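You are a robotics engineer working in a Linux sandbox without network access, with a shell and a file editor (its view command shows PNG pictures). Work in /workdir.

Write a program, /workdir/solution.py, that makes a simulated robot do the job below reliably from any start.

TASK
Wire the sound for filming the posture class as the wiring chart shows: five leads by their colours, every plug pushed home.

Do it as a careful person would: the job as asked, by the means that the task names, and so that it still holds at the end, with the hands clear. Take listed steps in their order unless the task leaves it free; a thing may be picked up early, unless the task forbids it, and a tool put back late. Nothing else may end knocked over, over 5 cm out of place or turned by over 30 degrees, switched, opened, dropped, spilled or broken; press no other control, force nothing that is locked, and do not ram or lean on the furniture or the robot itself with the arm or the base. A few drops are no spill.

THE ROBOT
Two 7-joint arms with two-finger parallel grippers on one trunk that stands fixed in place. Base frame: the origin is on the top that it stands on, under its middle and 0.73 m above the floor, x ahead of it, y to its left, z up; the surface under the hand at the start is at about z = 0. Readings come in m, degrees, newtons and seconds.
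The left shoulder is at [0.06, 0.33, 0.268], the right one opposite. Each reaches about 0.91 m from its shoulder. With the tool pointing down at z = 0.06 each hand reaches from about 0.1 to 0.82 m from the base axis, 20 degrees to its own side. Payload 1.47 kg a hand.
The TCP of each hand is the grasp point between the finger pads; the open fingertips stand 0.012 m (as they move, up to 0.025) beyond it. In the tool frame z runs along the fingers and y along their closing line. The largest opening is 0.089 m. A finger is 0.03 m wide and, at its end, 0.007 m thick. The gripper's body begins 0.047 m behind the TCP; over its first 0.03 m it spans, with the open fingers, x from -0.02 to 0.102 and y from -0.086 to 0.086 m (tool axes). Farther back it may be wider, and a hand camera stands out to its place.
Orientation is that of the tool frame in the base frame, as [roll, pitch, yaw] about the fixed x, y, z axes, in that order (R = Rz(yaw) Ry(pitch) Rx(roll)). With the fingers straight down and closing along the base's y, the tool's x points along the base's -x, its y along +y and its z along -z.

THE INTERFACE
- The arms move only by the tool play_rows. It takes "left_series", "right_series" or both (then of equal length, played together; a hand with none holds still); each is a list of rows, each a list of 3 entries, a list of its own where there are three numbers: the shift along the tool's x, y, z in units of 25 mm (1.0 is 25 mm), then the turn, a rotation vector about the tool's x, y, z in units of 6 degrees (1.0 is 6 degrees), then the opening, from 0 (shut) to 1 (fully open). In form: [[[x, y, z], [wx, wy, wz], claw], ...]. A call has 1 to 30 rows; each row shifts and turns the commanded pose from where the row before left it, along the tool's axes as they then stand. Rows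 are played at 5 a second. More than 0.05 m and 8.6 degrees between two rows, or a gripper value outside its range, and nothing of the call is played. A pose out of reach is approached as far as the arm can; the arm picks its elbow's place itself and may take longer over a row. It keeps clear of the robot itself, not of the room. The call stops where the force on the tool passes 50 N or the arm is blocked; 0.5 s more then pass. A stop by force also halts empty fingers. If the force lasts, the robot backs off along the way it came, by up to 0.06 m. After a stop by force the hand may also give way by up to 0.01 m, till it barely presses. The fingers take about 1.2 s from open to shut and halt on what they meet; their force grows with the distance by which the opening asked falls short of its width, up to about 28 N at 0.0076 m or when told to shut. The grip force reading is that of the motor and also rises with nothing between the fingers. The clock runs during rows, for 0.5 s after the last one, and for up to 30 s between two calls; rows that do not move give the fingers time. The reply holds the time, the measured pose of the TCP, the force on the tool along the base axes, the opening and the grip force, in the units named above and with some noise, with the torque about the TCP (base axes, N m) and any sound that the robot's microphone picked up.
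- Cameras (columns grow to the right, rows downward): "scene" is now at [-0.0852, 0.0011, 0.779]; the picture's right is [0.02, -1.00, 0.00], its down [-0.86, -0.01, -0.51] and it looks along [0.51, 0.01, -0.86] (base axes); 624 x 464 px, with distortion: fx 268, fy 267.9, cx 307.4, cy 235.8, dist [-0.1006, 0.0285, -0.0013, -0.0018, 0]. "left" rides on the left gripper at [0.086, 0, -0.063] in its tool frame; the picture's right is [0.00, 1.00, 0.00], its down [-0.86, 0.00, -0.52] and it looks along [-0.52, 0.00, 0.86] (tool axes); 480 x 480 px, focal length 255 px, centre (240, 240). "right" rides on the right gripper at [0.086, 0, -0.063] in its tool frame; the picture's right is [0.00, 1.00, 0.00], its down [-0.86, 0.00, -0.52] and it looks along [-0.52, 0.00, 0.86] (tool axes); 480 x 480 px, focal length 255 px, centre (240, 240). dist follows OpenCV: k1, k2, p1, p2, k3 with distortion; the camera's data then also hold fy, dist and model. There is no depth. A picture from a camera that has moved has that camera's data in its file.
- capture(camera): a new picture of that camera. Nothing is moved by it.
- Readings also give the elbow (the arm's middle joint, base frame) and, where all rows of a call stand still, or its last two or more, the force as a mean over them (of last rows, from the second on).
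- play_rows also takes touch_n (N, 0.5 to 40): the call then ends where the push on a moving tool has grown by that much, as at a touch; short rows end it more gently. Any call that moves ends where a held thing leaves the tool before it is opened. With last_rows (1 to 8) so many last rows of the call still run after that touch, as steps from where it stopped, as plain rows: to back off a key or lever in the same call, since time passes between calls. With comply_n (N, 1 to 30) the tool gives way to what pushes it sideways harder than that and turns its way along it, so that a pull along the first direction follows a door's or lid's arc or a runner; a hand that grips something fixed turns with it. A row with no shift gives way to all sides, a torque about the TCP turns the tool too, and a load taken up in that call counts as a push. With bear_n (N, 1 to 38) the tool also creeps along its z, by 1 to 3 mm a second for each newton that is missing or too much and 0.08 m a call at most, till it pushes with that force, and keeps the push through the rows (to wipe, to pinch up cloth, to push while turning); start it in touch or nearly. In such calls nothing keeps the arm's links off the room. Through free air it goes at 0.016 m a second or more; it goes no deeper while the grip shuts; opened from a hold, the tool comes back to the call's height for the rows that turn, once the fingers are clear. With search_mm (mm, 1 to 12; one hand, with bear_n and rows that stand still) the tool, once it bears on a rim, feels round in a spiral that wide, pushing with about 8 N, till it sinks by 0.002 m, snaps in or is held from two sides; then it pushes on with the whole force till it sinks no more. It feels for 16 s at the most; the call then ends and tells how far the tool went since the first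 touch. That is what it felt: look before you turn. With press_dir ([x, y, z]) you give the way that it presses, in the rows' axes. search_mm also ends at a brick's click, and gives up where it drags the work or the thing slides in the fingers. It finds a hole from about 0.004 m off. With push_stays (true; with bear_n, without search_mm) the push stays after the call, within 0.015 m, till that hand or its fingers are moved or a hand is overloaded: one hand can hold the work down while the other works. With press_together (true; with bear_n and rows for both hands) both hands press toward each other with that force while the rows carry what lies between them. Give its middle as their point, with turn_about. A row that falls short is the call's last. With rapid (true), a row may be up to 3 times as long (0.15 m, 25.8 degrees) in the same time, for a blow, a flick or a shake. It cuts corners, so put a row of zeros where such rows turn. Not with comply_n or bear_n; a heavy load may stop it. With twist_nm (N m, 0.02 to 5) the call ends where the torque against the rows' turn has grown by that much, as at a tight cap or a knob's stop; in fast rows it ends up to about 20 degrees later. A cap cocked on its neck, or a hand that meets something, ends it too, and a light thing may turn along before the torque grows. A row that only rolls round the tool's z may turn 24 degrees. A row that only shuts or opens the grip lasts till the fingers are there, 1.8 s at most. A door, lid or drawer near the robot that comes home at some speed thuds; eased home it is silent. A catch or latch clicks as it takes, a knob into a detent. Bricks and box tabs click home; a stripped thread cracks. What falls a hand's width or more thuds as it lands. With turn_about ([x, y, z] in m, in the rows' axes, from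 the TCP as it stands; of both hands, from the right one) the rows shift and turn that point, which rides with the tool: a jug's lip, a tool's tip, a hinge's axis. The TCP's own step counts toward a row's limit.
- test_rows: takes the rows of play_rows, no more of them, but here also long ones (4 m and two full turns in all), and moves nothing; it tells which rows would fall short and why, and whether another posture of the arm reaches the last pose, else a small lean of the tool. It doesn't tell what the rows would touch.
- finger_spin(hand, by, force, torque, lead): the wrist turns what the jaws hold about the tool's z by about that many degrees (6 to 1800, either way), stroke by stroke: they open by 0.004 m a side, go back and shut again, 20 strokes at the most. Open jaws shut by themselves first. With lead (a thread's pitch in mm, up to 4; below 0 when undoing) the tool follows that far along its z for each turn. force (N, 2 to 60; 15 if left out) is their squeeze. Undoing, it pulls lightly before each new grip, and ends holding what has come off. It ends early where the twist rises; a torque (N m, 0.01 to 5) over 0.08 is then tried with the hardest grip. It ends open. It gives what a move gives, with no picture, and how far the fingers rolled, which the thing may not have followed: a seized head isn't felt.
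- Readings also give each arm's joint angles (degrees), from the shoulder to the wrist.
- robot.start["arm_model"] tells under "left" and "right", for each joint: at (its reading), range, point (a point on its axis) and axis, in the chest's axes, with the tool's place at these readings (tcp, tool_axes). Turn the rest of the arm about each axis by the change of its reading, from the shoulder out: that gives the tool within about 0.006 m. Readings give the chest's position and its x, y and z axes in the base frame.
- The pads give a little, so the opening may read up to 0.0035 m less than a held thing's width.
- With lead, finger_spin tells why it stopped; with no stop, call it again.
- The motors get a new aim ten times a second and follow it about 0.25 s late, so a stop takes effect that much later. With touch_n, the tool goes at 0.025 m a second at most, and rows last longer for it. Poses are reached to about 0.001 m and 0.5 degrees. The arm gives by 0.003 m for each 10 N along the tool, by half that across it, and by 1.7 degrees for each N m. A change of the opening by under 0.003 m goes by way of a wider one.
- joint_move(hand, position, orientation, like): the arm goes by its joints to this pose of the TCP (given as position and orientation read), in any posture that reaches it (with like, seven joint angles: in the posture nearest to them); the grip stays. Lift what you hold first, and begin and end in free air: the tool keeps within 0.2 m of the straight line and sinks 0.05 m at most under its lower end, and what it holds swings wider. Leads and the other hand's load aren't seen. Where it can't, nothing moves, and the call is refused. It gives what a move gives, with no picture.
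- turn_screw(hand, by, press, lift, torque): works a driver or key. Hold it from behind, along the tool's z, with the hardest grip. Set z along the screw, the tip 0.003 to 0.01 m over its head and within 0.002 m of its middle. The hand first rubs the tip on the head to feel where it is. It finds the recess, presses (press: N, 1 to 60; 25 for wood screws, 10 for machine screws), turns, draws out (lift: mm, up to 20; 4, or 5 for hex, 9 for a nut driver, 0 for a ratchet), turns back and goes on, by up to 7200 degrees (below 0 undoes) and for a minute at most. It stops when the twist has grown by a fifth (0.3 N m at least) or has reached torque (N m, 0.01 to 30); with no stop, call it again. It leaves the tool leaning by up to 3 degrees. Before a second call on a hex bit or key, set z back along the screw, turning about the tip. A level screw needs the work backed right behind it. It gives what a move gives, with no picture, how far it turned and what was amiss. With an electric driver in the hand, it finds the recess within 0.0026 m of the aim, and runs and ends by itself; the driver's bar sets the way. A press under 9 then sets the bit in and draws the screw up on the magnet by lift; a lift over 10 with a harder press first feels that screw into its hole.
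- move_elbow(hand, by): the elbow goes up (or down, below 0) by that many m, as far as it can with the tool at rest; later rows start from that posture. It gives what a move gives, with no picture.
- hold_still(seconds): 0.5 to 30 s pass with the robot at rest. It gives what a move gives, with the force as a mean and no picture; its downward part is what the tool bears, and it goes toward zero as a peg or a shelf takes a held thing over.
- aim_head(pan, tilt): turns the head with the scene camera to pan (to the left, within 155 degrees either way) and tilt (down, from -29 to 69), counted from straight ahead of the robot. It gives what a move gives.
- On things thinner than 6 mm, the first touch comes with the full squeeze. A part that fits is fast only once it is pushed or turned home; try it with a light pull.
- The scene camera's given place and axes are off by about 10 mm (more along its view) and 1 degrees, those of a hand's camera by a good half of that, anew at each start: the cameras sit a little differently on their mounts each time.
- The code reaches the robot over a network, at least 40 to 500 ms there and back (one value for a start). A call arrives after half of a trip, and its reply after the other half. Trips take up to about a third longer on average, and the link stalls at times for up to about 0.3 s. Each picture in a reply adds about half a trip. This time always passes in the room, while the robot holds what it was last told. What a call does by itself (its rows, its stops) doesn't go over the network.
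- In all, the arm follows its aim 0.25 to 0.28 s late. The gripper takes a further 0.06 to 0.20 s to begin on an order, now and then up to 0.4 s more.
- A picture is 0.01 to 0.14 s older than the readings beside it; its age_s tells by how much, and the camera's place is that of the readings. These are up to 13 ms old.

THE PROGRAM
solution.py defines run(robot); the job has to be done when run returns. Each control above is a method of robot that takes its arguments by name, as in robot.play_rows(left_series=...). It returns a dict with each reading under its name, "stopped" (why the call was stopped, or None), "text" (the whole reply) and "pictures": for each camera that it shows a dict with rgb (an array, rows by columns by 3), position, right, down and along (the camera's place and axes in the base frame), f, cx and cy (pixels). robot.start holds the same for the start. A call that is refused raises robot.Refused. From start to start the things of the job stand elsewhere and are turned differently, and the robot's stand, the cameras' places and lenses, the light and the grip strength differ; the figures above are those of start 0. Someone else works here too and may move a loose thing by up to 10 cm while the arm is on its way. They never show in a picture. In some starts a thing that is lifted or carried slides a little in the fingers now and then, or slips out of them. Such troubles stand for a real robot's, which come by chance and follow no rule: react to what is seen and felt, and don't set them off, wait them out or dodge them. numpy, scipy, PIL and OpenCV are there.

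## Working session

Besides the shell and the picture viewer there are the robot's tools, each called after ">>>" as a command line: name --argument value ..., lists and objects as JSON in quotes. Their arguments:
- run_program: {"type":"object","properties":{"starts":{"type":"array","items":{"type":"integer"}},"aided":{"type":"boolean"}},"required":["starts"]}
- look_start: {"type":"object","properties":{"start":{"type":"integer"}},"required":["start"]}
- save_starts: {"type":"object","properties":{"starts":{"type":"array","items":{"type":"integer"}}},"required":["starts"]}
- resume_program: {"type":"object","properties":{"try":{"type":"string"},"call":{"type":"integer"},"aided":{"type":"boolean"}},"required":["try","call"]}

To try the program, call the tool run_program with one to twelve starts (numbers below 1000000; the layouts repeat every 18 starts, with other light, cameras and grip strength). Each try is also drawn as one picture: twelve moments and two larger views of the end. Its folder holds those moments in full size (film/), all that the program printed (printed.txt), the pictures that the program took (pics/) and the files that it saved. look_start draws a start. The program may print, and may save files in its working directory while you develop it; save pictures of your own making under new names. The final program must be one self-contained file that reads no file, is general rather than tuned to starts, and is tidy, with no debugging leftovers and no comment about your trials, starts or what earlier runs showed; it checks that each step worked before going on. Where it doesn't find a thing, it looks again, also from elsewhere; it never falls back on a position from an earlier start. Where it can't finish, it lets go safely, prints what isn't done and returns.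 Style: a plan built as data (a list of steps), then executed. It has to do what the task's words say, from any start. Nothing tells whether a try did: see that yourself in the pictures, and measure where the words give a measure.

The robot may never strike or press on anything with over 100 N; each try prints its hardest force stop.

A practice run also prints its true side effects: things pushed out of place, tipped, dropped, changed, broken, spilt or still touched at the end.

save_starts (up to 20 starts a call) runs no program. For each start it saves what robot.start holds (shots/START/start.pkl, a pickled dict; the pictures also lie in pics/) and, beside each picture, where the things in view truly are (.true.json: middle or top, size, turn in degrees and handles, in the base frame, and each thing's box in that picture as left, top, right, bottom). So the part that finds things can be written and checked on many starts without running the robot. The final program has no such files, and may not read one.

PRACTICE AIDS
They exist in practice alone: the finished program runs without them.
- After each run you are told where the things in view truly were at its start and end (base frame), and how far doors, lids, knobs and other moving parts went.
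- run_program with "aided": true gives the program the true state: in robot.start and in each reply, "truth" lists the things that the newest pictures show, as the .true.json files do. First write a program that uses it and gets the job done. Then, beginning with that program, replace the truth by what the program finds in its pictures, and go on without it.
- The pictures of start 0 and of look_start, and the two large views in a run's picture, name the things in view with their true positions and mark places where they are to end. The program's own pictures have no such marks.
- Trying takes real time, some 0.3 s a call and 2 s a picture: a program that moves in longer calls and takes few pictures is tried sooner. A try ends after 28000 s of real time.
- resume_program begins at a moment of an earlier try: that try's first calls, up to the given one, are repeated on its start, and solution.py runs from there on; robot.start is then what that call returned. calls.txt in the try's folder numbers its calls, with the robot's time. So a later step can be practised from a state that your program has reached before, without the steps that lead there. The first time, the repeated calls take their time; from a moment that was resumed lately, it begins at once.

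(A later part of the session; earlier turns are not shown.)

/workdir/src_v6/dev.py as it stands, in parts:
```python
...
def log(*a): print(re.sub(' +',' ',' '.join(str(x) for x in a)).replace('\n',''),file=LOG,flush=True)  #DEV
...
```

```bash
cd /workdir && cat src/p1.py; cat src/dev.py; cat build.py
```

```text
"""Wires the sound for the posture class: five leads, each plug pushed home in its socket.

Each plug is taken from the table with a leaning hand, turned upright, lined up over its socket by
that hand's camera, felt into the hole with light taps and pushed until it snaps home.
Lengths are in metres and angles in degrees; a pose is a pair (position, rotation matrix).
"""
from contextlib import suppress
from dataclasses import dataclass, field, replace
from functools import cache, cached_property, partial
from itertools import combinations, islice, permutations, product

import cv2
import numpy as np
from PIL import Image, ImageDraw, ImageFont
from scipy import ndimage
from scipy.optimize import least_squares, linear_sum_assignment
from scipy.spatial.transform import Rotation

UP = np.array([0.0, 0.0, 1.0])
STILL = (np.zeros(3), np.zeros(3))
HANDS = ("left", "right")
FULL_GAP = 0.089
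FINGER_END = 0.025
FINGER_HALF = 0.015
FINGER_THICK = 0.007
CAMERA_AT = np.array([0.086, 0.0, -0.063])
CAMERA_SLANT = 31.2
CARRY_HEIGHT = 0.165

BODY = 0.028
RELIEF = 0.010
CABLE_RADIUS = 0.0025
RING_RADIUS = 0.0083
HOLE_RADII = (0.0022, 0.0036)
LABEL_AHEAD = 0.0162


@dataclass(frozen=True)
class Lead:
    """A lead's colour and length, and the size of the plugs at its ends."""
    colour: str
    hue: float
    saturation: float
    length: float
    radius: float
    pin: float
    pin_radius: float


@dataclass(frozen=True)
class Panel:
    """What surrounds a socket: its height, its lettering's size, and blocks (from, to, half width, top) behind it."""
    top: float
    lettering: tuple
    blocks: tuple


RED = Lead("red", 3, 0.52, 0.61, 0.0075, 0.030, 0.0032)
YELLOW = Lead("yellow", 51, 0.56, 0.49, 0.006, 0.014, 0.0018)
GREEN = Lead("green", 124, 0.34, 0.45, 0.006, 0.014, 0.0018)
BLUE = Lead("blue", 222, 0.44, 0.45, 0.006, 0.014, 0.0018)
PURPLE = Lead("purple", 267, 0.35, 0.54, 0.0075, 0.030, 0.0032)
LEADS = (RED, YELLOW, GREEN, BLUE, PURPLE)

MIXER_BLOCKS = ((-0.025, 0.086, 0.024, 0.049), (0.03, 0.086, 0.024, 0.06))
PANELS = {
    "MIC OUT": Panel(0.0427, (0.031, 0.0056), ((-0.025, 0.086, 0.035, 0.043), (0.025, 0.086, 0.025, 0.186))),
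    "CLIP OUT": Panel(0.0388, (0.031, 0.005), ((-0.025, 0.076, 0.035, 0.039), (0.055, 0.076, 0.035, 0.116))),
    "MUSIC OUT": Panel(0.0327, (0.031, 0.0042), ((-0.025, 0.076, 0.031, 0.033), (0.04, 0.076, 0.031, 0.11))),
    "CAM IN": Panel(0.031, (0.029, 0.0058), ((-0.025, 0.086, 0.034, 0.031), (0.022, 0.086, 0.042, 0.115))),
    "SPKR IN": Panel(0.071, (0.031, 0.0056), ((-0.026, 0.076, 0.036, 0.071), (0.035, 0.076, 0.02, 0.082))),
    "CLIP": Panel(0.0489, (0.019, 0.0058), MIXER_BLOCKS),
    "MIC": Panel(0.0489, (0.015, 0.0058), MIXER_BLOCKS),
    "MUSIC": Panel(0.0489, (0.0265, 0.0058), MIXER_BLOCKS),
    "SPKR": Panel(0.0489, (0.0225, 0.0058), MIXER_BLOCKS),
    "CAM": Panel(0.0489, (0.0185, 0.0058), MIXER_BLOCKS),
}


@dataclass
class Socket:
    """A socket, the plug that stands in it, and what has been tried for it so far."""
    label: str
    place: np.ndarray
    turn: float
    lead: Lead = None
    home: bool = False
    proud: float = 0.0
    plug_places: list = field(default_factory=list)
    earlier_moves: list = field(default_factory=list)
    failed_approaches: list = field(default_factory=list)

    @property
    def on_mixer(self):
        return PANELS[self.label].blocks is MIXER_BLOCKS

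    @property
    def half_width(self):
        return PANELS[self.label].blocks[0][2]

    def device_boxes(self):
        return [(*(self.place + heading(self.turn) * (near + far) / 2)[:2], self.turn, (far - near) / 2, half_width, top)
                for near, far, half_width, top in PANELS[self.label].blocks]


@dataclass
class Plug:
    """The shoulder is the middle of the body's front face; the direction is that of the pin."""
    lead: Lead
    shoulder: np.ndarray
    direction: np.ndarray

    def at(self, along):
        return self.shoulder + np.multiply.outer(along, self.direction)

    def carried(self, before, after):
        """The plug, had it gone with a hand from one pose to another."""
        R = after[1] @ before[1].T
        return Plug(self.lead, after[0] + R @ (self.shoulder - before[0]), R @ self.direction)


@dataclass
class Hold:
    """What a hand has taken: the plug as it lay, the grasp, the fingers' gap, and the plug in the tool's axes."""
    plug: Plug
    grasp: object
    gap: float
    held: Plug
    caught: bool = False


class Setback(Exception):
    """A step did not work out; the message says what was seen or felt."""


class Refusal(Setback):
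    """The robot would not carry out a call."""


# ---------------------------------------------------------------- geometry

def norm(v):
    return np.linalg.norm(v, axis=-1)


def unit(v):
    return v / norm(v)[..., None]


def dot(a, b):
    return np.sum(a * b, axis=-1)


def apply(R, v):
    return (R @ np.asarray(v, float)[..., None])[..., 0]


def inverse(R):
    return np.swapaxes(R, -1, -2)


def wrap(degrees):
    return (degrees + 180) % 360 - 180


def heading(azimuth):
    a = np.radians(azimuth)
    return np.stack([np.cos(a), np.sin(a), 0 * a], axis=-1)


def azimuth_of(v):
    return np.degrees(np.arctan2(v[..., 1], v[..., 0]))


def axis_rotation(axis, radians):
    a = np.asarray(radians, float)[..., None, None]
    K = np.cross(np.eye(3), np.asarray(axis, float)[..., None, :])
    return np.eye(3) + np.sin(a) * K + (1 - np.cos(a)) * (K @ K)


def angle_about(axis, a, b):
    """The turn about the axis that brings a towards b, in radians."""
    return np.arctan2(dot(axis, np.cross(a, b)), dot(a, b) - dot(a, axis) * dot(b, axis))


def angles_for_dot(axis, a, b, value):
    """Both turns of a about the axis after which its product with b has that value."""
    fixed = dot(a, axis) * dot(b, axis)
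    c, s = dot(a, b) - fixed, dot(b, np.cross(axis, a))
    with np.errstate(invalid="ignore", divide="ignore"):
        spread = np.arccos((value - fixed) / np.hypot(c, s))
    return np.stack([np.arctan2(s, c) + spread, np.arctan2(s, c) - spread])


def leaning(azimuth, lean):
    """A hand with its camera on the azimuth's side, the fingers leaning that way from straight down."""
    d, a = heading(azimuth), np.radians(lean)
    x, z = d * np.cos(a) + UP * np.sin(a), d * np.sin(a) - UP * np.cos(a)
    return np.stack([x, np.cross(z, x), z], axis=1)


def shifted(pose, by):
    return pose[0] + by, pose[1]


def turn_between(R, other):
    return np.degrees(Rotation.from_matrix(inverse(R) @ other).magnitude())


def box_distance(points, boxes):
    """Distance of each point to the nearest upright box (x, y, azimuth, half length, half width, top)."""
    boxes = np.asarray(boxes, float)
    dx, dy = points[..., None, 0] - boxes[:, 0], points[..., None, 1] - boxes[:, 1]
    c, s = np.cos(np.radians(boxes[:, 2])), np.sin(np.radians(boxes[:, 2]))
    u = np.maximum(np.abs(dx * c + dy * s) - boxes[:, 3], 0)
    v = np.maximum(np.abs(dy * c - dx * s) - boxes[:, 4], 0)
    w = np.maximum(points[..., None, 2] - boxes[:, 5], 0)
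    return np.sqrt((u * u + v * v + w * w).min(axis=-1))


# ---------------------------------------------------------------- the arms

def hand_balls(gap):
    """Balls (x, y, z, radius) in the tool frame that cover the gripper, its camera and the wrist."""
    balls = [(0.094, 0, -0.082, 0.022), (0.058, 0, -0.11, 0.016), (-0.04, 0, -0.105, 0.028),
             (0, 0, -0.068, 0.023), (0, 0, -0.165, 0.047), (0, 0, -0.205, 0.055), (0, 0, -0.247, 0.06)]
    for side in (-1, 1):
        pad = side * gap / 2
        balls += [(x, pad + side * 0.0035, 0.0215, 0.004) for x in (-0.0115, 0, 0.0115)]
        balls += [(x, pad + side * 0.006, z, 0.008) for x in (-0.008, 0.008) for z in (0.008, -0.008)]
        balls += [(x, pad + side * y, z, 0.009) for x in (-0.007, 0.007) for y, z in ((0.012, -0.022), (0.026, -0.037))]
        balls += [(0, pad + side * 0.029, -0.056, 0.014)]
        balls += [(0, side * 0.029, z, r) for z, r in ((-0.068, 0.024), (-0.095, 0.029), (-0.125, 0.034))]
    return np.array(balls, float)


class Linkage:
    """Forward and inverse kinematics of one arm, from the model that the robot gives."""

    LINK_RADII = np.array([0.065, 0.065, 0.065, 0.08, 0.065, 0.06, 0.055, 0.05, 0.055])

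    def __init__(self, model, chest):
        self.at = np.array(model["at"])
        self.low, self.high = np.array(model["range"]).T
        self.points = np.array(model["point"]) + chest
        self.axes = unit(np.array(model["axis"]))
        self.tcp = np.array(model["tcp"]) + chest
        self.tool = np.array(model["tool_axes"]).T
        self.shoulder = self.points[0]

    def frames(self, q):
        turns = np.radians(q - self.at)
        R, p, frames = np.eye(3), np.zeros(3), []
        for j, (axis, point) in enumerate(zip(self.axes, self.points)):
            step = axis_rotation(axis, turns[..., j])
            p, R = p + apply(R, point - apply(step, point)), R @ step
            frames.append((p, R))
        return frames

    def pose(self, q):
        p, R = self.frames(q)[6]
        return p + apply(R, self.tcp), R @ self.tool

    def balls(self, q, gap):
        """Centres and radii of balls over the links (first) and the hand, for postures q."""
        frames = self.frames(q)
        upper, elbow, wrist = (frames[j][0] + apply(frames[j][1], self.points[j]) for j in (2, 3, 4))
        forearm = apply(frames[4][1], self.axes[4])
        forearm = forearm * np.sign(dot(forearm, elbow - wrist))[..., None]
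        links = [self.shoulder + (upper - self.shoulder) * part for part in (0.35, 0.7, 1.0)] + [elbow]
        links += [wrist + forearm * back for back in (0.3, 0.22, 0.15, 0.075, 0.0)]
        hand = hand_balls(gap)
        p, R = frames[6]
        on_hand = p[..., None, :] + (self.tcp + hand[:, :3] @ self.tool.T) @ inverse(R)
        return np.concatenate([np.stack(links, axis=-2), on_hand], axis=-2), np.r_[self.LINK_RADII, hand[:, 3]]

    def base_balls(self, q):
        """Centres and radii of balls over the column and the shoulder, which bulges to one side."""
        (_, swivel), _, (p, R) = self.frames(q)[:3]
        bulge = self.shoulder - np.sign(self.shoulder[1]) * 0.06 * apply(swivel, self.axes[1])
        upper = unit(p + apply(R, self.points[2]) - self.shoulder)
        column = [self.shoulder * [1, 1, part] + 0 * bulge for part in (0.15, 0.45, 0.75, 1.0)]
        return np.stack(column + [bulge, bulge + 0.1 * upper], axis=-2), np.array([0.07, 0.075, 0.08, 0.08, 0.08, 0.07])

    def postures(self, pose):
        """The postures that reach the pose, solved in closed form for each angle of the last joint."""
        a, elbow, wrist = self.axes, self.points[3], self.points[4]
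        t7 = np.radians(np.arange(self.low[6], self.high[6], 3.0) - self.at[6])
        whole = pose[1] @ self.tool.T
        G = whole @ axis_rotation(a[6], -t7)
        reach = pose[0] + whole @ (self.points[6] - self.tcp) + apply(G, wrist - self.points[6]) - self.shoulder
        fore, upper = wrist - elbow, self.shoulder - elbow
        t4 = angles_for_dot(a[3], fore, upper, (fore @ fore + upper @ upper - dot(reach, reach)) / 2)
        R4 = axis_rotation(a[3], t4)
        aim = axis_rotation(unit(unit(apply(R4, fore) - upper) + unit(reach)), np.pi)
        swivel = angles_for_dot(unit(reach), apply(aim @ R4, a[4]), apply(G, a[5]), 0.0)
        R3 = axis_rotation(unit(reach), swivel) @ aim
        rest = inverse(R3 @ R4) @ G
        t5 = angle_about(a[4], a[5], apply(rest, a[5]))
        t6 = -angle_about(a[5], a[4], apply(inverse(rest), a[4]))
        t2 = angles_for_dot(a[1], a[2], a[0], dot(apply(R3, a[2]), a[0]))
        R2 = axis_rotation(a[1], t2)
        t1 = angle_about(a[0], apply(R2, a[2]), apply(R3, a[2]))
        t3 = angle_about(a[2], a[1], apply(inverse(axis_rotation(a[0], t1) @ R2) @ R3, a[1]))
        q = np.degrees(np.stack(np.broadcast_arrays(t1, t2, t3, t4, t5, t6, t7), axis=-1)).reshape(-1, 7)
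        middle = (self.low + self.high) / 2
        q = wrap(q + self.at - middle) + middle
        usable = np.all((q > self.low + 6) & (q < self.high - 6), axis=1)
        return q[usable & (q[:, 5] > 10) & (np.abs(q[:, [0, 2, 4]]).max(axis=1) < 140)]

    def strain(self, q):
        """How awkward a posture is: twisted, or near the end of a joint."""
        margin = np.minimum(q - self.low, self.high - q)
        twist = (q[..., 2] / 60) ** 2 + (q[..., 4] / 80) ** 2 + (q[..., 1] / 90) ** 2
        return twist + 6 * np.exp(-margin / 12).sum(axis=-1) + 6 * np.exp(-np.abs(q[..., 5]) / 15)


class Arm:
    """One arm with its gripper and camera; long moves are planned by joints, short ones are straight."""

    TRUNK = [(-0.02, 0, 0, 0.03, 0.03, 0.9), (0.0, 0, 0, 0.09, 0.03, 0.13), (0.02, 0, 0, 0.05, 0.05, 0.07)]
    PARKED = np.array([-65.0, -20, 0, 125, 0, 76, 0])

    def __init__(self, cell, name):
        start = cell.robot.start
        self.cell, self.name, self.side = cell, name, 1 if name == "left" else -1
        self.linkage = Linkage(start["arm_model"][name], UP * start["chest position"][2])
        self.opening = min(self.gap, FULL_GAP)
        self.mount, self.white = np.zeros(6), np.ones(3)
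        self.holding = None

    def reading(self, what):
        return np.array(self.cell.reading[f"{self.name}_{what}"])

    @property
    def pose(self):
        return self.reading("position"), Rotation.from_euler("xyz", self.reading("orientation"), degrees=True).as_matrix()

    @property
    def joints(self):
        return self.reading("joint angles")

    @property
    def gap(self):
        return float(self.reading("finger_gap"))

    @property
    def other(self):
        return self.cell.arms[HANDS[self.side > 0]]

    def clearance(self, q, gap=None, other_at=None, elbow_room=0.03):
        """For postures q: the room left to the things on the table, and to the robot itself."""
        centres, radii = self.linkage.balls(q, self.gap if gap is None else gap)
        links = len(Linkage.LINK_RADII)
        spare = np.where(np.arange(len(radii)) < links, elbow_room, 0.0)
        things = box_distance(centres, self.cell.obstacles()) - radii - spare
        big = radii > 0.02
        things[..., big] = np.minimum(things, centres[..., 2] - radii - spare)[..., big]
        trunk = box_distance(centres, self.TRUNK) - radii
        base, base_radii = self.linkage.base_balls(q)
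        own = norm(centres[..., links - 2:, None, :] - base[..., None, :, :]) - radii[links - 2:, None] - base_radii - 0.012
        other_at = self.other.joints if other_at is None else other_at
        theirs, their_radii = (np.concatenate(parts) for parts in zip(self.other.linkage.balls(other_at, self.other.gap),
                                                                      self.other.linkage.base_balls(other_at)))
        mine, coarse = radii > 0.0075, their_radii > 0.0085
        apart = norm(centres[..., mine, None, :] - theirs[coarse]) - radii[mine, None] - their_radii[coarse] - 0.025
        return things.min(axis=-1), np.minimum.reduce([trunk.min(axis=-1), own.min(axis=(-1, -2)), apart.min(axis=(-1, -2))])

    def options(self, pose, margin=0.02, **setting):
        """The clear postures at a pose, with their costs."""
        q = self.linkage.postures(pose)
        if not len(q):
            return q, np.zeros(0)
        q = q[np.argsort(self.linkage.strain(q))][:120][::1 + (len(q) > 60)]
        things, robot = self.clearance(q, **setting)
        clear = (things > margin) & (robot > 0.005)
        return q[clear], (self.linkage.strain(q) + 3 * np.exp(-np.maximum(robot, 0) / 0.025))[clear]

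    def line_is_clear(self, a, b, held=None, **setting):
        """Whether a straight line of the joints is free; with a plug in the hand it must also be easy on the lead."""
        q = a + (b - a) * np.linspace(0, 1, int(np.abs(b - a).max() / 3) + 3)[:, None]
        p, _ = self.linkage.pose(q)
        if p[:, 2].min() < min(p[0, 2], p[-1, 2], 0.2) - 0.045 or self.cell.among_leads(p[1:-1], p[[0, -1], 0].max()).any():
            return False
        if held is not None and not self.carries_gently(q, held):
            return False
        return all(room.min() > min(enough, room[0] - 0.002, room[-1] - 0.002)
                   for room, enough in zip(self.clearance(q, **setting), (0.02, 0.003)))

    def carries_gently(self, q, held):
        """Whether the plug keeps near its direct way and within its lead's reach, without twirling or hitting things."""
        p, R = self.linkage.pose(q)
        grip, tip = p + apply(R, held.at(-BODY)), p + apply(R, held.at(held.lead.pin))
        chord = grip[0] + (grip[-1] - grip[0]) * np.linspace(0, 1, 15)[:, None]
        twirl = turn_between(R[:-1], R[1:]).sum()
        room = np.minimum(box_distance(tip, self.cell.obstacles()), tip[:, 2])
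        spans = [norm(grip - anchor) for anchor in self.cell.anchors(held.lead)]
        return (norm(grip[:, None] - chord).min(axis=1).max() < 0.09 and twirl < 200
                and room.min() > min(0.03, room[0] - 0.004, room[-1] - 0.004)
                and all(span.max() < max(span[0], span[-1], 0.26) + 0.015 for span in spans))

    def joint_move(self, q):
        p, R = self.linkage.pose(q)
        reply = self.cell.call("joint_move", hand=self.name, position=p.tolist(), like=q.tolist(),
                               orientation=Rotation.from_matrix(R).as_euler("xyz", degrees=True).tolist())
        if reply["stopped"]:
            raise Setback(f"the {self.name} arm was stopped on its way: {reply['stopped']}")
        if self.holding and norm(self.reading("force")) > 4.5:
            self.holding.caught = True
            raise Setback(f"the {self.holding.plug.lead.colour} lead is caught on something")

    def swing(self, q):
        """Goes to a posture in a straight line of the joints, in stretches short enough to stay on it."""
        count = int(np.max(np.abs(q - self.joints) / ([65] * 6 + [150]))) + 1
        for goal in np.linspace(self.joints, q, count + 1)[1:]:
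            try:
                self.joint_move(goal)
            except Refusal:
                for nearer in np.linspace(self.joints, goal, 4)[1:]:
                    self.joint_move(nearer)
                log("split helped")  #DEV

    def ways(self, goals):
        """Clear ways from the present posture to any of the goals: first the direct ones, then detours."""
        held = self.holding and self.holding.held
        for i, goal in enumerate(goals):
            if self.line_is_clear(self.joints, goal, held):
                yield i, [goal]
        chance = np.random.default_rng(0)
        for spread, (i, goal) in product((12, 25, 45, 30), enumerate(goals[:3])):
            now = self.joints
            vias = now + (goal - now) * chance.uniform(0.1, 0.9, (150, 1)) + chance.normal(0, spread, (150, 7))
            vias = np.clip(vias, self.linkage.low + 10, self.linkage.high - 10)
            (things, robot), places = self.clearance(vias), self.linkage.pose(vias)[0]
            usable = (things > 0.04) & (robot > 0.015) & (vias[:, 5] > 15) & (places[:, 2] > 0.1) & ~self.cell.among_leads(places)
            if held:
                start, end = (self.linkage.pose(q)[0] for q in (now, goal))
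                usable &= norm(places - start) + norm(places - end) < norm(end - start) + 0.1
            vias = vias[usable]
            vias = vias[np.argsort(norm(vias - now) + norm(vias - goal))][:24]
            firsts, lasts = [], []
            for via in vias:
                first, last = self.line_is_clear(now, via, held), self.line_is_clear(via, goal, held)
                firsts, lasts = firsts + [via] * first, lasts + [via] * last
                if first and last and self.line_is_clear(self.joints, via, held):
                    yield i, [via, goal]
            for first, last in product(firsts[:5], lasts[:5]):
                if not held and self.line_is_clear(first, last) and self.line_is_clear(self.joints, first):
                    yield i, [first, last, goal]

    def travel(self, goals):
        """Goes through free air to one of these postures, the earlier ones preferred; gives its number."""
        for i, way in islice(self.ways(goals), 8):
            try:
                for q in way:
                    self.swing(q)
                return i
            except Refusal:
                continue
        raise Setback(f"the {self.name} arm has no clear way")

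    def go(self, pose):
        q, costs = self.options(pose)
        self.travel(q[np.argsort(costs + norm(q - self.joints) / 150)][:30:4])

    def routes(self, stops, **setting):
        """Smooth chains of postures through stops of (pose, margin), with their costs: one for each last posture."""
        chains, total = np.zeros((1, 0, 7)), np.zeros(1)
        for pose, margin in stops:
            q, costs = self.options(pose, margin, **setting)
            step = q[:, None] - chains[:, -1] if chains.size else np.zeros((len(q), 1, 7))
            sums = total + np.where(np.abs(step).max(axis=-1, initial=0) < 40, dot(step, step) / 60 ** 2, np.inf)
            reached = np.isfinite(sums).any(axis=1)
            if not reached.any():
                return np.zeros((0, len(stops), 7)), np.zeros(0)
            chains = np.concatenate([chains[sums.argmin(axis=1)], q[:, None]], axis=1)[reached]
            total = (sums.min(axis=1) + costs / len(stops))[reached]
        return chains, total

    def play(self, rows, **limits):
        """Plays rows of (shift, turn) in the tool's axes; tells whether something stopped them."""
        series = [[(np.asarray(shift) / 0.025).tolist(), (np.asarray(turn) / 6).tolist(), self.opening / FULL_GAP]
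                  for shift, turn in rows]
        return bool(self.cell.call("play_rows", **{f"{self.name}_series": series}, **limits)["stopped"])

    def slide(self, pose, step=0.02, rest=0, **limits):
        """Moves straight to a pose nearby and rests there for some rows; tells whether something stopped the hand."""
        p, R = self.pose
        turn = Rotation.from_matrix(R.T @ pose[1]).as_rotvec(degrees=True)
        count = int(np.clip(np.ceil(max(norm(pose[0] - p) / step, norm(turn) / 5)), 1, 30 - rest))
        along = [R @ Rotation.from_rotvec(turn * i / count, degrees=True).as_matrix() for i in range(count)]
        return self.play([(Ri.T @ (pose[0] - p) / count, turn / count) for Ri in along] + [STILL] * rest, **limits)

    def set_gap(self, gap):
        if gap != self.opening:
            self.opening = gap
            self.play([STILL])

    def check_hold(self):
        if self.holding and self.gap < 0.75 * self.holding.gap:
            raise Setback(f"the {self.holding.plug.lead.colour} plug has slipped from the pads")

    def let_go(self, gap):
        self.holding = None
        self.set_gap(gap)

    def look(self):
        return View(self.cell.call("capture", camera=self.name)["pictures"][self.name], self)

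    def rise(self, height):
        p, R = self.pose
        if p[2] < height - 0.005:
            self.slide((p + UP * (height - p[2]), R))

    def draw_back(self, place):
        """Draws the open hand back to a place, feeling for a loop of cable round the fingers and swerving out of it."""
        R = self.pose[1]
        for swerve in ((0, 0, 0), (0, 0.06, 0), (0, -0.06, 0), (0.06, 0, 0), (-0.06, 0, 0)):
            if not self.slide((place + R @ swerve, R), touch_n=2.5):
                return
            log("SNAG", (self.pose[0] - place).round(3), brief(self)); self.look()  #DEV
            self.slide(shifted(self.pose, R[:, 2] * 0.02))
        raise Setback("a cable holds the hand back")

    def park(self):
        """Takes the arm up and out to its own side, away from the other's work."""
        if np.abs(self.joints[:6] - self.PARKED[:6]).max() > 8:
            self.travel([np.r_[self.PARKED[:6], np.clip(self.joints[6], -160, 160)]])


def camera_pose(place, azimuth, tilt):
    """The hand's pose with its camera at that place, looking towards the azimuth, tilted from straight down."""
    R = leaning(azimuth + 180, CAMERA_SLANT - tilt)
    return np.asarray(place, float) - R @ CAMERA_AT, R


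import re  #DEV
LOG=open('log.txt','w')  #DEV
def log(*a): print(re.sub(' +',' ',' '.join(str(x) for x in a)).replace('\n',''),file=LOG,flush=True)  #DEV
def truth(cell,plug):  #DEV
    T=[t for t in cell.reading.get('truth',[]) if t['name']==plug.lead.colour+' plug']  #DEV
    c=plug.at((plug.lead.pin-0.038)/2)  #DEV
    if T: t=min(T,key=lambda t:norm(np.array(t['centre'])-c)); return 'TRUE '+str(((t['centre']-c)*1000).round(1))+' tilt '+str(t['tilt'])  #DEV
def brief(arm):  #DEV
    r=arm.cell.reading  #DEV
    return f"F={r[arm.name+'_force']} gap={arm.gap} "+' '.join(re.findall(r'heard: [a-z, ]+',r['text']))+' '+re.sub(r'stopped in row \d+ \(\w+ hand\): ','',r['stopped'] or '')[:14]  #DEV
Grasp.__repr__=lambda g:f'G({g.back*1000:.0f},{g.skew},{g.lean},{g.roll})'+(f"C z{g.level*1000:.0f}" if g.on_cable else "")  #DEV
SEEN={}  #DEV
def watch(cell,control,reply):  #DEV
    for t in reply.get('truth',[]):  #DEV
        if 'plug' in t['name'] or 'roller' in t['name'] or 'lead' in t['name'] or 'centre' not in t: continue  #DEV
        a=SEEN.setdefault(t['name'],[t,t]); c=np.array(t['centre'])  #DEV
        if norm(c-a[1]['centre'])>0.008 or abs(wrap(t.get('yaw',0)-a[1].get('yaw',0)))>6:  #DEV
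            log('MOVED',t['name'],'t',cell.reading['time'],'total',((c-a[0]['centre'])*1000).round(),wrap(t.get('yaw',0)-a[0].get('yaw',0))); a[1]=t  #DEV
    if 'thud' in reply['text']: log('THUD',cell.reading['time'])  #DEV

_watch=watch  #DEV
def watch(cell,control,reply):  #DEV
    _watch(cell,control,reply)  #DEV
    if reply.get('stopped') and not re.search(r'as was asked',reply['stopped']): log('STOP',cell.reading['time'],control,reply['stopped'][:200])  #DEV
import sys,glob
parts=sorted(glob.glob('/workdir/src/p[0-9].py'))
s=''.join(open(p).read() for p in parts)
if 'final' in sys.argv: s=''.join(l for l in s.splitlines(True) if '#DEV' not in l)
else: s+='\n\n'+open('/workdir/src/dev.py').read()
for a in sys.argv[1:]:
    if a.endswith('.py'): s+='\n'+open(a).read()
open('/workdir/solution.py','w').write(s); compile(s,'s','exec'); print(s.count('\n'),'lines')
```

```bash
cd /workdir && grep -n "" runs/040_start43/log.txt | grep -n -B45 -m1 "did not find" | cut -d: -f3- | cut -c1-170 | head -60; grep -n "def held_plug" -A42 src/p3.py
```

```text
SETBACK plug the green lead into MUSIC the pin did not find the hole
93:def held_plug(view, guess):
94-    """The plug between the pads, from its outline in the holding hand's picture; None if it does not show there.
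95-
96-    The picture tells its place along its axis and across the pads, but not how deep it sits between them.
97-    """
98-    lead, side, step = guess.lead, view.hand_pose[1][:, 1], 0.0002
99-    along, across = np.arange(-0.044, 0.044, step), np.arange(-0.013, 0.013, step)
100-    bulge = np.sqrt(np.maximum(lead.radius ** 2 - across ** 2, 0))[:, None] * np.cross(side, guess.direction)
101-    flat = guess.at(along)[:, None] + across[:, None] * side
102-    shades = np.sqrt(view.rgb.astype(np.float32))
103-
104-    def rise(profile, reach):
105-        return ndimage.convolve1d(profile, np.r_[np.ones(reach), 0, -np.ones(reach)] / reach, axis=0)
106-
107-    face = (flat + bulge)[:, np.abs(across) < 0.8 * lead.radius]
108-    fading = -rise(np.quantile(view.sample(view.tint(lead), face), 0.5, axis=1), 20) * (np.abs(along) < 0.014)
109-    if fading.max() < 0.25:
110-        return None
111-    sharp = np.median(norm(rise(view.sample(shades, face), 4)), axis=1)
112-    shoulder = along[np.argmax(sharp * np.exp(-((along - along[fading.argmax()] + 0.0005) / 0.003) ** 2))]
113-    edges = np.sqrt(norm(ndimage.gaussian_filter(view.sample(shades, flat), (8, 1.5, 0), order=(0, 1, 0))))
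114-    ahead = np.r_[np.arange(-0.026, -0.001, 0.001), np.arange(0.002, lead.pin - 0.003, 0.001)]
115-    half = np.where(ahead < 0, lead.radius, lead.pin_radius)
116-    offset, slope = (grid.reshape(-1, 1) for grid in np.meshgrid(np.arange(-0.0025, 0.0026, 0.0001), np.arange(-0.08, 0.081, 0.01)))
117-    scores = -3 * slope[:, 0] ** 2
118-    for sign in (-1, 1):
119-        places = np.broadcast_arrays((shoulder + ahead - along[0]) / step, (offset + slope * ahead + sign * half - across[0]) / step)
120-        scores = scores + ndimage.map_coordinates(edges, places, order=1).mean(axis=1)
121-    best = scores.argmax()
122-    return Plug(lead, guess.at(shoulder) + side * offset[best], unit(guess.direction + side * slope[best]))
123-
124-
125-def colouring(views, points, leads, plug=None):
126-    """For each picture: how surely the points have the colour of these leads, the plug aside; NaN where they are hidden."""
127-    layers = np.full((len(views), *points.shape[:-1]), np.nan, np.float32)
128-    for layer, view in zip(layers, views):
129-        colour = sum(view.sample(view.tint(lead), points) for lead in leads)
130-        if plug is not None:
131-            pixels = view.project(points).reshape(-1, 2)
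132-            own = np.minimum(outline_distance(view, pixels, plug, (-BODY, 0), plug.lead.radius + 0.002),
133-                             outline_distance(view, pixels, plug, (-BODY - RELIEF, -BODY), 0.0055))
134-            colour = colour - (own < 0.5).reshape(colour.shape) * view.sample(view.tint(plug.lead), points)
135-        np.copyto(layer, np.clip(2.5 * colour - 0.5, 0, 1), where=view.sample(view.unhidden, points) > 0.5)
```

```bash
cd /workdir && grep -h "straighten" runs/0{23,39,40}_*/log.txt | cut -c1-120 | head -40; echo; grep -c "did not find" runs/0{18,23,39,40}_*/log.txt | grep -v ":0"
```

```text
straighten 2.3 TRUE [-1.5 -1.5 -0.2] tilt 2 F=[1.0, 1.6, -0.2] gap=0.0148 
straighten -2.1 TRUE [ 2.1 -0. -2.1] tilt 1 F=[-3.5, -1.3, 0.8] gap=0.0116 
straighten 3.2 TRUE [-2.6 -0.4 0.2] tilt 3 F=[-1.3, -0.2, -0.8] gap=0.0148 
straighten -3.4 TRUE [-0.7 4.5 -1.1] tilt 3 F=[-1.3, 0.2, 0.1] gap=0.015 
straighten 2.1 TRUE [-1.9 0.1 -0.8] tilt 1 F=[1.4, 0.9, 1.3] gap=0.012 
straighten 2.3 TRUE [-4.8 -1.8 -2.3] tilt 3 F=[0.7, 2.2, 3.4] gap=0.0122 
straighten -1.5 TRUE [ 0.2 0.7 -2.1] tilt 2 F=[-0.2, 1.0, 3.8] gap=0.0121 
straighten -2.5 TRUE [-1.1 2.9 -1.8] tilt 3 F=[-1.7, -1.8, 0.7] gap=0.0121 
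straighten 2.6 TRUE [-0.8 -2.1 -1.1] tilt 3 F=[-0.2, -0.7, 0.8] gap=0.0149 
straighten -2.1 TRUE [-2.3 2. -1.1] tilt 3 F=[-1.7, 2.9, 1.8] gap=0.0116 
straighten -1.5 TRUE [ 1.5 1. -0.7] tilt 1 F=[-0.8, 0.4, -0.3] gap=0.0151 
straighten 1.5 TRUE [-1.3 -0. 0.6] tilt 2 F=[-0.9, 0.2, -0.3] gap=0.0148 
straighten 4.1 TRUE [-2. 0.1 0.6] tilt 2 F=[-0.9, -2.0, 3.2] gap=0.0118 
straighten -1.6 TRUE [0.5 0.1 0.8] tilt 5 F=[0.7, -1.5, -0.3] gap=0.0147 
straighten 1.5 TRUE [-0.6 -0.2 -0.6] tilt 1 F=[2.9, -0.2, 2.7] gap=0.0119 
straighten -2.0 TRUE [ 2.8 1.2 -2.4] tilt 4 F=[-1.6, -0.5, 1.0] gap=0.0114 

runs/018_start11/log.txt:1
runs/018_start16/log.txt:2
runs/023_start11/log.txt:1
runs/040_start43/log.txt:1
```

```bash
cd /workdir && grep -B48 -m1 "did not find" runs/040_start43/log.txt | cut -c1-150; echo; grep -h "hover slid" runs/0{23,39,40}_*/log.txt | grep -o "tilt [0-9]*" | sort | uniq -c | sort -k3n | tr '\n' ';'
```

```text
 push [ 0.7 -1. 1.4] F=[-0.5, 1.1, 18.9] gap=0.0117 
DONE MUSIC OUT True TRUE [-0.7 -0.2 -0.4] tilt 1
== green MUSIC t 267.6
move [ 0.338 -0.302 0.006] -80 right G(6,0,50,0) None 8.8 [ 79. -8. -38. 151. -47. 75. 152.]
close 0.95 0.006 [1. 1. 0.] TRUE [ 0.1 -0.3 0. ] tilt 90
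then G(6,0,50,0) None 8.1 10
close 0.95 0.007 [ 0. -0. -0.] TRUE [0.1 0.2 0. ] tilt 90
shut 0.0119 [-1.4 1.4 1.4] TRUE [-0.9 0.2 0. ] tilt 90
lay [ 0.265 -0.296 0.006] -128
== green MUSIC t 316.8
move [ 0.267 -0.303 0.006] -120 left G(22,0,50,0) -15 9.2 [ 67. 32. -8. 103. 78. 47. -118.]
close 0.95 0.008 [ 2. 2. -0.] TRUE [-1. 0.5 2. ] tilt 80
then G(22,0,50,0) -15 8.7 2
close 0.94 0.008 [-0. 1. -0.] TRUE [-0.9 -0.3 2. ] tilt 80
shut 0.012 [-0.8 0.8 -0.6] TRUE [-1.9 -2.3 2. ] tilt 79
before -15 [ 66. -1. -2. 138. -66. 32. -76.] F=[1.0, -1.1, 0.0] gap=0.012 
cover {}
hover slid 2.6 side 0.2 ring [ 1.6 -1. 0. ] TRUE [-2.2 1. -1.1] tilt 11 F=[0.1, 0.6, 0.1] gap=0.0114 
 tap [ 0. 0. -0.5] [-0.6 0.2 -0. ] 0.08 F=[-0.7, 0.0, 0.5] gap=0.0114 the force on t
 tap [ 1.5 0. -0.1] [ 1.6 -0.2 -0. ] 0.04 F=[-0.3, 0.1, 0.4] gap=0.0114 the force on t
 tap [-3. 0. -0.] [-3.2 -0.1 -2.5] 0.91 F=[0.2, 1.1, 2.0] gap=0.0114 the force on t
 try [-3.1 -0.2 -3.4] F=[0.3, 3.0, 3.7] gap=0.0114 
 tap [-3.2 0. -0.1] [-3. -0.1 -2.4] 0.98 F=[-1.0, -1.0, 0.1] gap=0.0114 the force on t
 try [-2.8 -0. -3.2] F=[-2.2, 0.3, 4.2] gap=0.0114 
 tap [-3.2 0. -0.4] [-3.2 0.3 -1.3] 0.9 F=[0.4, -0.6, -0.5] gap=0.0114 the force on t
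 try [-3.2 -0.3 -3.5] F=[0.4, -1.5, 4.6] gap=0.0114 
 tap [-3.2 -0.2 -0.4] [-3.7 -0.5 -2.8] 0.97 F=[0.2, -0.1, -0.3] gap=0.0114 the force on t
 try [-3.6 -0.3 -3.9] F=[-1.0, 1.4, 4.8] gap=0.0114 
 tap [-3.7 -0.5 -0.8] [-3.4 -0.9 -1.1] 0.58 F=[0.5, 0.5, 1.0] gap=0.0114 the force on t
 try [-3.7 -0.9 -2.5] F=[0.4, 0.8, -0.2] gap=0.0114 the force on t
 tap [-4. 0.3 -0.6] [-4.1 -0.2 -1.5] 0.58 F=[0.0, -0.4, 0.2] gap=0.0114 the force on t
 try [-4.5 -0.7 -3.9] F=[-0.3, 0.0, 5.8] gap=0.0114 
 tap [-3.5 0.5 -0.6] [-4.1 -0.1 -2.9] 0.92 F=[0.1, -1.3, 0.5] gap=0.0114 the force on t
 try [-3.9 0.1 -3.6] F=[-2.0, -0.6, 5.4] gap=0.0114 
 tap [-4. 0.5 -1. ] [-4.1 -0.1 -2.5] 0.75 F=[-0.1, -0.1, 0.8] gap=0.0114 the force on t
 try [-3.7 -0.3 -3.6] F=[-1.5, 1.5, 5.2] gap=0.0114 
 tap [-4.2 0.5 -1.5] [-4.1 -0.5 -2.7] 0.33 F=[0.7, -1.6, 0.3] gap=0.0114 the force on t
 tap [-4.5 0.3 -1.7] [-4.3 0.2 -1.4] 0.18 F=[1.0, -0.7, 0.8] gap=0.0114 the force on t
 tap [ 0. 0. -1.8] [ 0.2 -0.2 -0.3] 0.03 F=[0.9, -0.8, 0.5] gap=0.0114 the force on t
 tap [-4. 0. -0.5] [-3.9 -0.4 -2.4] 0.94 F=[1.2, -0.3, 0.8] gap=0.0114 the force on t
 try [-4.2 -0.7 -3.7] F=[0.6, 2.3, 5.6] gap=0.0114 
 tap [-4. 0. -0.8] [-4.1 -0.1 -3.1] 0.95 F=[0.6, -0.3, -1.2] gap=0.0114 the force on t
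 try [-4.1 -0.8 -3.9] F=[-0.1, -0.1, 0.8] gap=0.0114 the force on t
 tap [-4. 0.3 -0.8] [-3.4 -0.1 -2.5] 0.89 F=[0.6, -2.3, 0.9] gap=0.0114 the force on t
 try [-3.8 -0.4 -4. ] F=[-1.1, 0.0, 4.8] gap=0.0114 
 tap [-4. 0.5 -1.2] [-3.5 -0.2 -1.9] 0.71 F=[0.7, 0.5, 0.2] gap=0.0114 the force on t
 try [-3.6 -0.2 -4.1] F=[0.4, -0.6, 1.7] gap=0.0114 the force on t
 tap [-4.2 0.5 -1.5] [-4. 0.3 -2.3] 0.4 F=[-0.5, -2.3, 0.4] gap=0.0114 the force on t
SETBACK plug the green lead into MUSIC the pin did not find the hole

     17 tilt 0;    100 tilt 1;     27 tilt 2;     14 tilt 3;     12 tilt 4;      8 tilt 5;      5 tilt 6;      1 tilt 8;      1 tilt 11;
```

```bash
cd /workdir && cat > t50.py <<'E'
import glob,re
for f in sorted(glob.glob('runs/0[1234]*_start*/log.txt')):
    if int(f[5:8])<18: continue
    L=open(f).read().splitlines(); cur=None
    for l in L:
        if l.startswith('hover slid'): cur={'tilt':re.search(r'tilt (\d+)',l),'tries':[],'taps':0}
        elif cur and l.startswith(' tap'): cur['taps']+=1
        elif cur and l.startswith(' try'): cur['tries'].append(re.search(r'\[(.*?)\]',l).group(1).split()[0])
        elif cur and (l.startswith(' push') or l.startswith('SETBACK')):
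            if len(cur['tries'])>=2 or cur['taps']>7: print(f[5:16],cur['tilt'] and cur['tilt'].group(1),cur['taps'],cur['tries'],l[:7])
            cur=None
E
python3 t50.py
```

```text
018_start1/ 1 6 ['-0.3', '-0.5', '-1.']  push [
018_start10 0 5 ['-0.6', '0.3', '0.1', '0.4']  push [
018_start11 7 13 ['2.8', '2.8', '2.2', '2.4']  push [
018_start11 2 8 ['-2.5']  push [
018_start11 1 6 ['0.7', '-0.', '0.2']  push [
018_start11 8 24 [] SETBACK
018_start12 1 18 ['0.3', '-0.5', '-1.', '-0.8', '-2.1', '-0.', '-0.7', '-1.1', '-0.9']  push [
018_start12 1 13 ['-0.4', '-0.', '-0.1', '-0.1', '0.1']  push [
018_start12 1 3 ['-0.5', '-0.6']  push [
018_start12 1 3 ['-1.4', '-1.5']  push [
018_start13 1 10 ['1.8', '2.2', '1.7', '1.3', '1.4', '0.8']  push [
018_start13 2 6 ['1.6', '1.3']  push [
018_start13 2 23 ['5.2', '5.6', '5.3', '5.', '5.', '5.2']  push [
018_start16 22 24 [] SETBACK
018_start16 1 8 ['-2.2', '-2.6', '-2.1']  push [
018_start16 1 7 ['-1.2', '-1.1']  push [
018_start16 8 24 ['-0.8', '1.1', '2.1', '0.8', '1.4', '1.2', '1.', '0.6', '2.2', '0.7'] SETBACK
018_start3/ 1 11 ['0.1', '0.2', '0.2', '0.3', '-0.', '-0.']  push [
018_start3/ 1 5 ['0.6', '0.4', '0.2', '-0.5']  push [
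018_start3/ 4 7 ['-0.5', '-0.7', '0.1']  push [
018_start3/ 1 5 ['0.2', '0.', '-0.3', '-0.4']  push [
018_start4/ 5 6 ['0.2', '-1.6', '-0.8']  push [
018_start4/ 4 19 ['1.7', '1.3', '0.9', '0.5', '0.4']  push [
018_start5/ 1 3 ['0.4', '0.4']  push [
018_start6/ 3 6 ['-0.1', '0.3', '0.1']  push [
018_start7/ 7 15 ['-0.1', '0.7', '0.9', '-0.5']  push [
018_start7/ 1 6 ['-1.4', '-1.2', '-1.7']  push [
018_start7/ 2 10 ['-5.', '-5.', '-4.8']  push [
018_start7/ 1 8 ['-0.6', '-0.8', '-1.1']  push [
023_start1/ 3 14 ['1.6', '1.9', '2.2', '1.9', '2.1', '2.5', '2.3', '3.', '2.6', '2.4', '1.5']  push [
023_start1/ 1 5 ['0.', '0.', '0.']  push [
023_start1/ 0 5 ['-0.1', '-0.6', '-1.1', '-0.6']  push [
023_start10 6 11 ['0.2']  push [
023_start10 4 7 ['0.9', '0.5']  push [
023_start10 1 3 ['-0.1', '0.3']  push [
023_start11 5 18 ['0.5', '0.2', '1.1', '-0.1'] SETBACK
023_start12 1 3 ['0.3', '1.']  push [
023_start12 2 9 ['-0.1', '-0.4', '-0.3', '0.1', '-0.1']  push [
023_start14 4 4 ['0.2', '-0.5', '0.8', '-0.5']  push [
023_start14 1 16 ['-1.8', '-1.6', '-1.1', '-2.6', '-3.', '-3.', '-2.8']  push [
023_start14 3 13 ['2.7', '2.7', '0.9', '1.2', '1.3', '0.7']  push [
023_start14 1 7 ['-0.9', '-1.3']  push [
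023_start14 4 18 ['0.7']  push [
023_start16 1 6 ['-1.3', '-1.3']  push [
023_start16 1 6 ['-1.4', '-1.4']  push [
023_start16 4 12 ['-4.6']  push [
023_start4/ 0 9 ['0.1', '0.3', '-0.2', '-0.2']  push [
023_start4/ 1 3 ['-0.2', '1.7', '1.2']  push [
023_start4/ 4 3 ['0.4', '1.5']  push [
023_start4/ 2 10 ['0.7', '-0.1']  push [
023_start5/ 5 8 ['0.2', '-0.4']  push [
023_start5/ 1 7 ['-0.7', '-1.']  push [
023_start5/ 1 3 ['1.3', '1.7']  push [
023_start6/ 3 9 ['0.2']  push [
023_start6/ 1 4 ['-0.1', '-0.2', '-0.7']  push [
023_start6/ 8 3 ['-1.4', '-0.2']  push [
023_start7/ 6 18 ['3.7', '3.7', '3.6', '3.4', '3.8', '2.9']  push [
023_start7/ 4 10 ['-1.8', '-1.2', '-1.7']  push [
023_start7/ 1 14 ['-2.9', '-1.8', '-2.', '-1.6', '-3.', '-2.5']  push [
023_start8/ 2 2 ['0.2', '-0.1']  push [
023_start8/ 2 6 ['0.1', '0.1', '0.2', '-0.1']  push [
023_start8/ 1 5 ['0.4', '3.8']  push [
023_start9/ 1 9 ['0.', '0.3', '0.4', '0.9']  push [
023_start9/ 5 16 ['-2.4', '-2.8']  push [
023_start9/ 2 3 ['-0.2', '1.1']  push [
023_start9/ 1 9 ['-2.8']  push [
039_start25 2 9 ['-0.3', '0.4', '0.5']  push [
039_start25 1 3 ['0.5', '-0.', '-1.2']  push [
039_start25 1 5 ['-0.3', '-1.9']  push [
039_start25 2 8 ['-0.6', '-0.9', '-1.5']  push [
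039_start25 6 13 ['-0.1']  push [
039_start27 5 3 ['1.', '1.6']  push [
039_start27 0 3 ['-0.1', '0.3', '-0.6']  push [
039_start27 1 4 ['0.4', '-0.5']  push [
039_start28 2 7 ['-0.6', '0.3']  push [
039_start28 1 3 ['0.1', '1.2', '0.2']  push [
039_start28 1 6 ['-0.8', '-0.8']  push [
039_start28 4 7 ['4.6', '4.1']  push [
039_start28 6 3 ['-1.3', '-3.']  push [
039_start29 1 6 ['1.7', '1.8', '2.8', '2.4']  push [
039_start29 5 17 ['1.1']  push [
039_start29 0 5 ['-1.6', '-1.5', '-1.3']  push [
039_start33 2 8 ['-0.4', '0.9']  push [
039_start33 4 4 ['-0.5', '-0.8', '-0.9']  push [
039_start33 3 10 ['-0.1', '0.3', '0.1']  push [
039_start33 1 2 ['0.5', '0.4']  push [
039_start35 0 2 ['-0.1', '-1.4']  push [
039_start35 1 2 ['-0.6', '0.9']  push [
040_start43 1 10 ['-1.1', '-0.9']  push [
040_start43 11 18 ['-3.1', '-2.8', '-3.2', '-3.6', '-3.7', '-4.5', '-3.9', '-3.7', '-4.2', '-4.1', '-3.8', '-3.6'] SETBACK
040_start61 1 2 ['0.', '0.5']  push [
```

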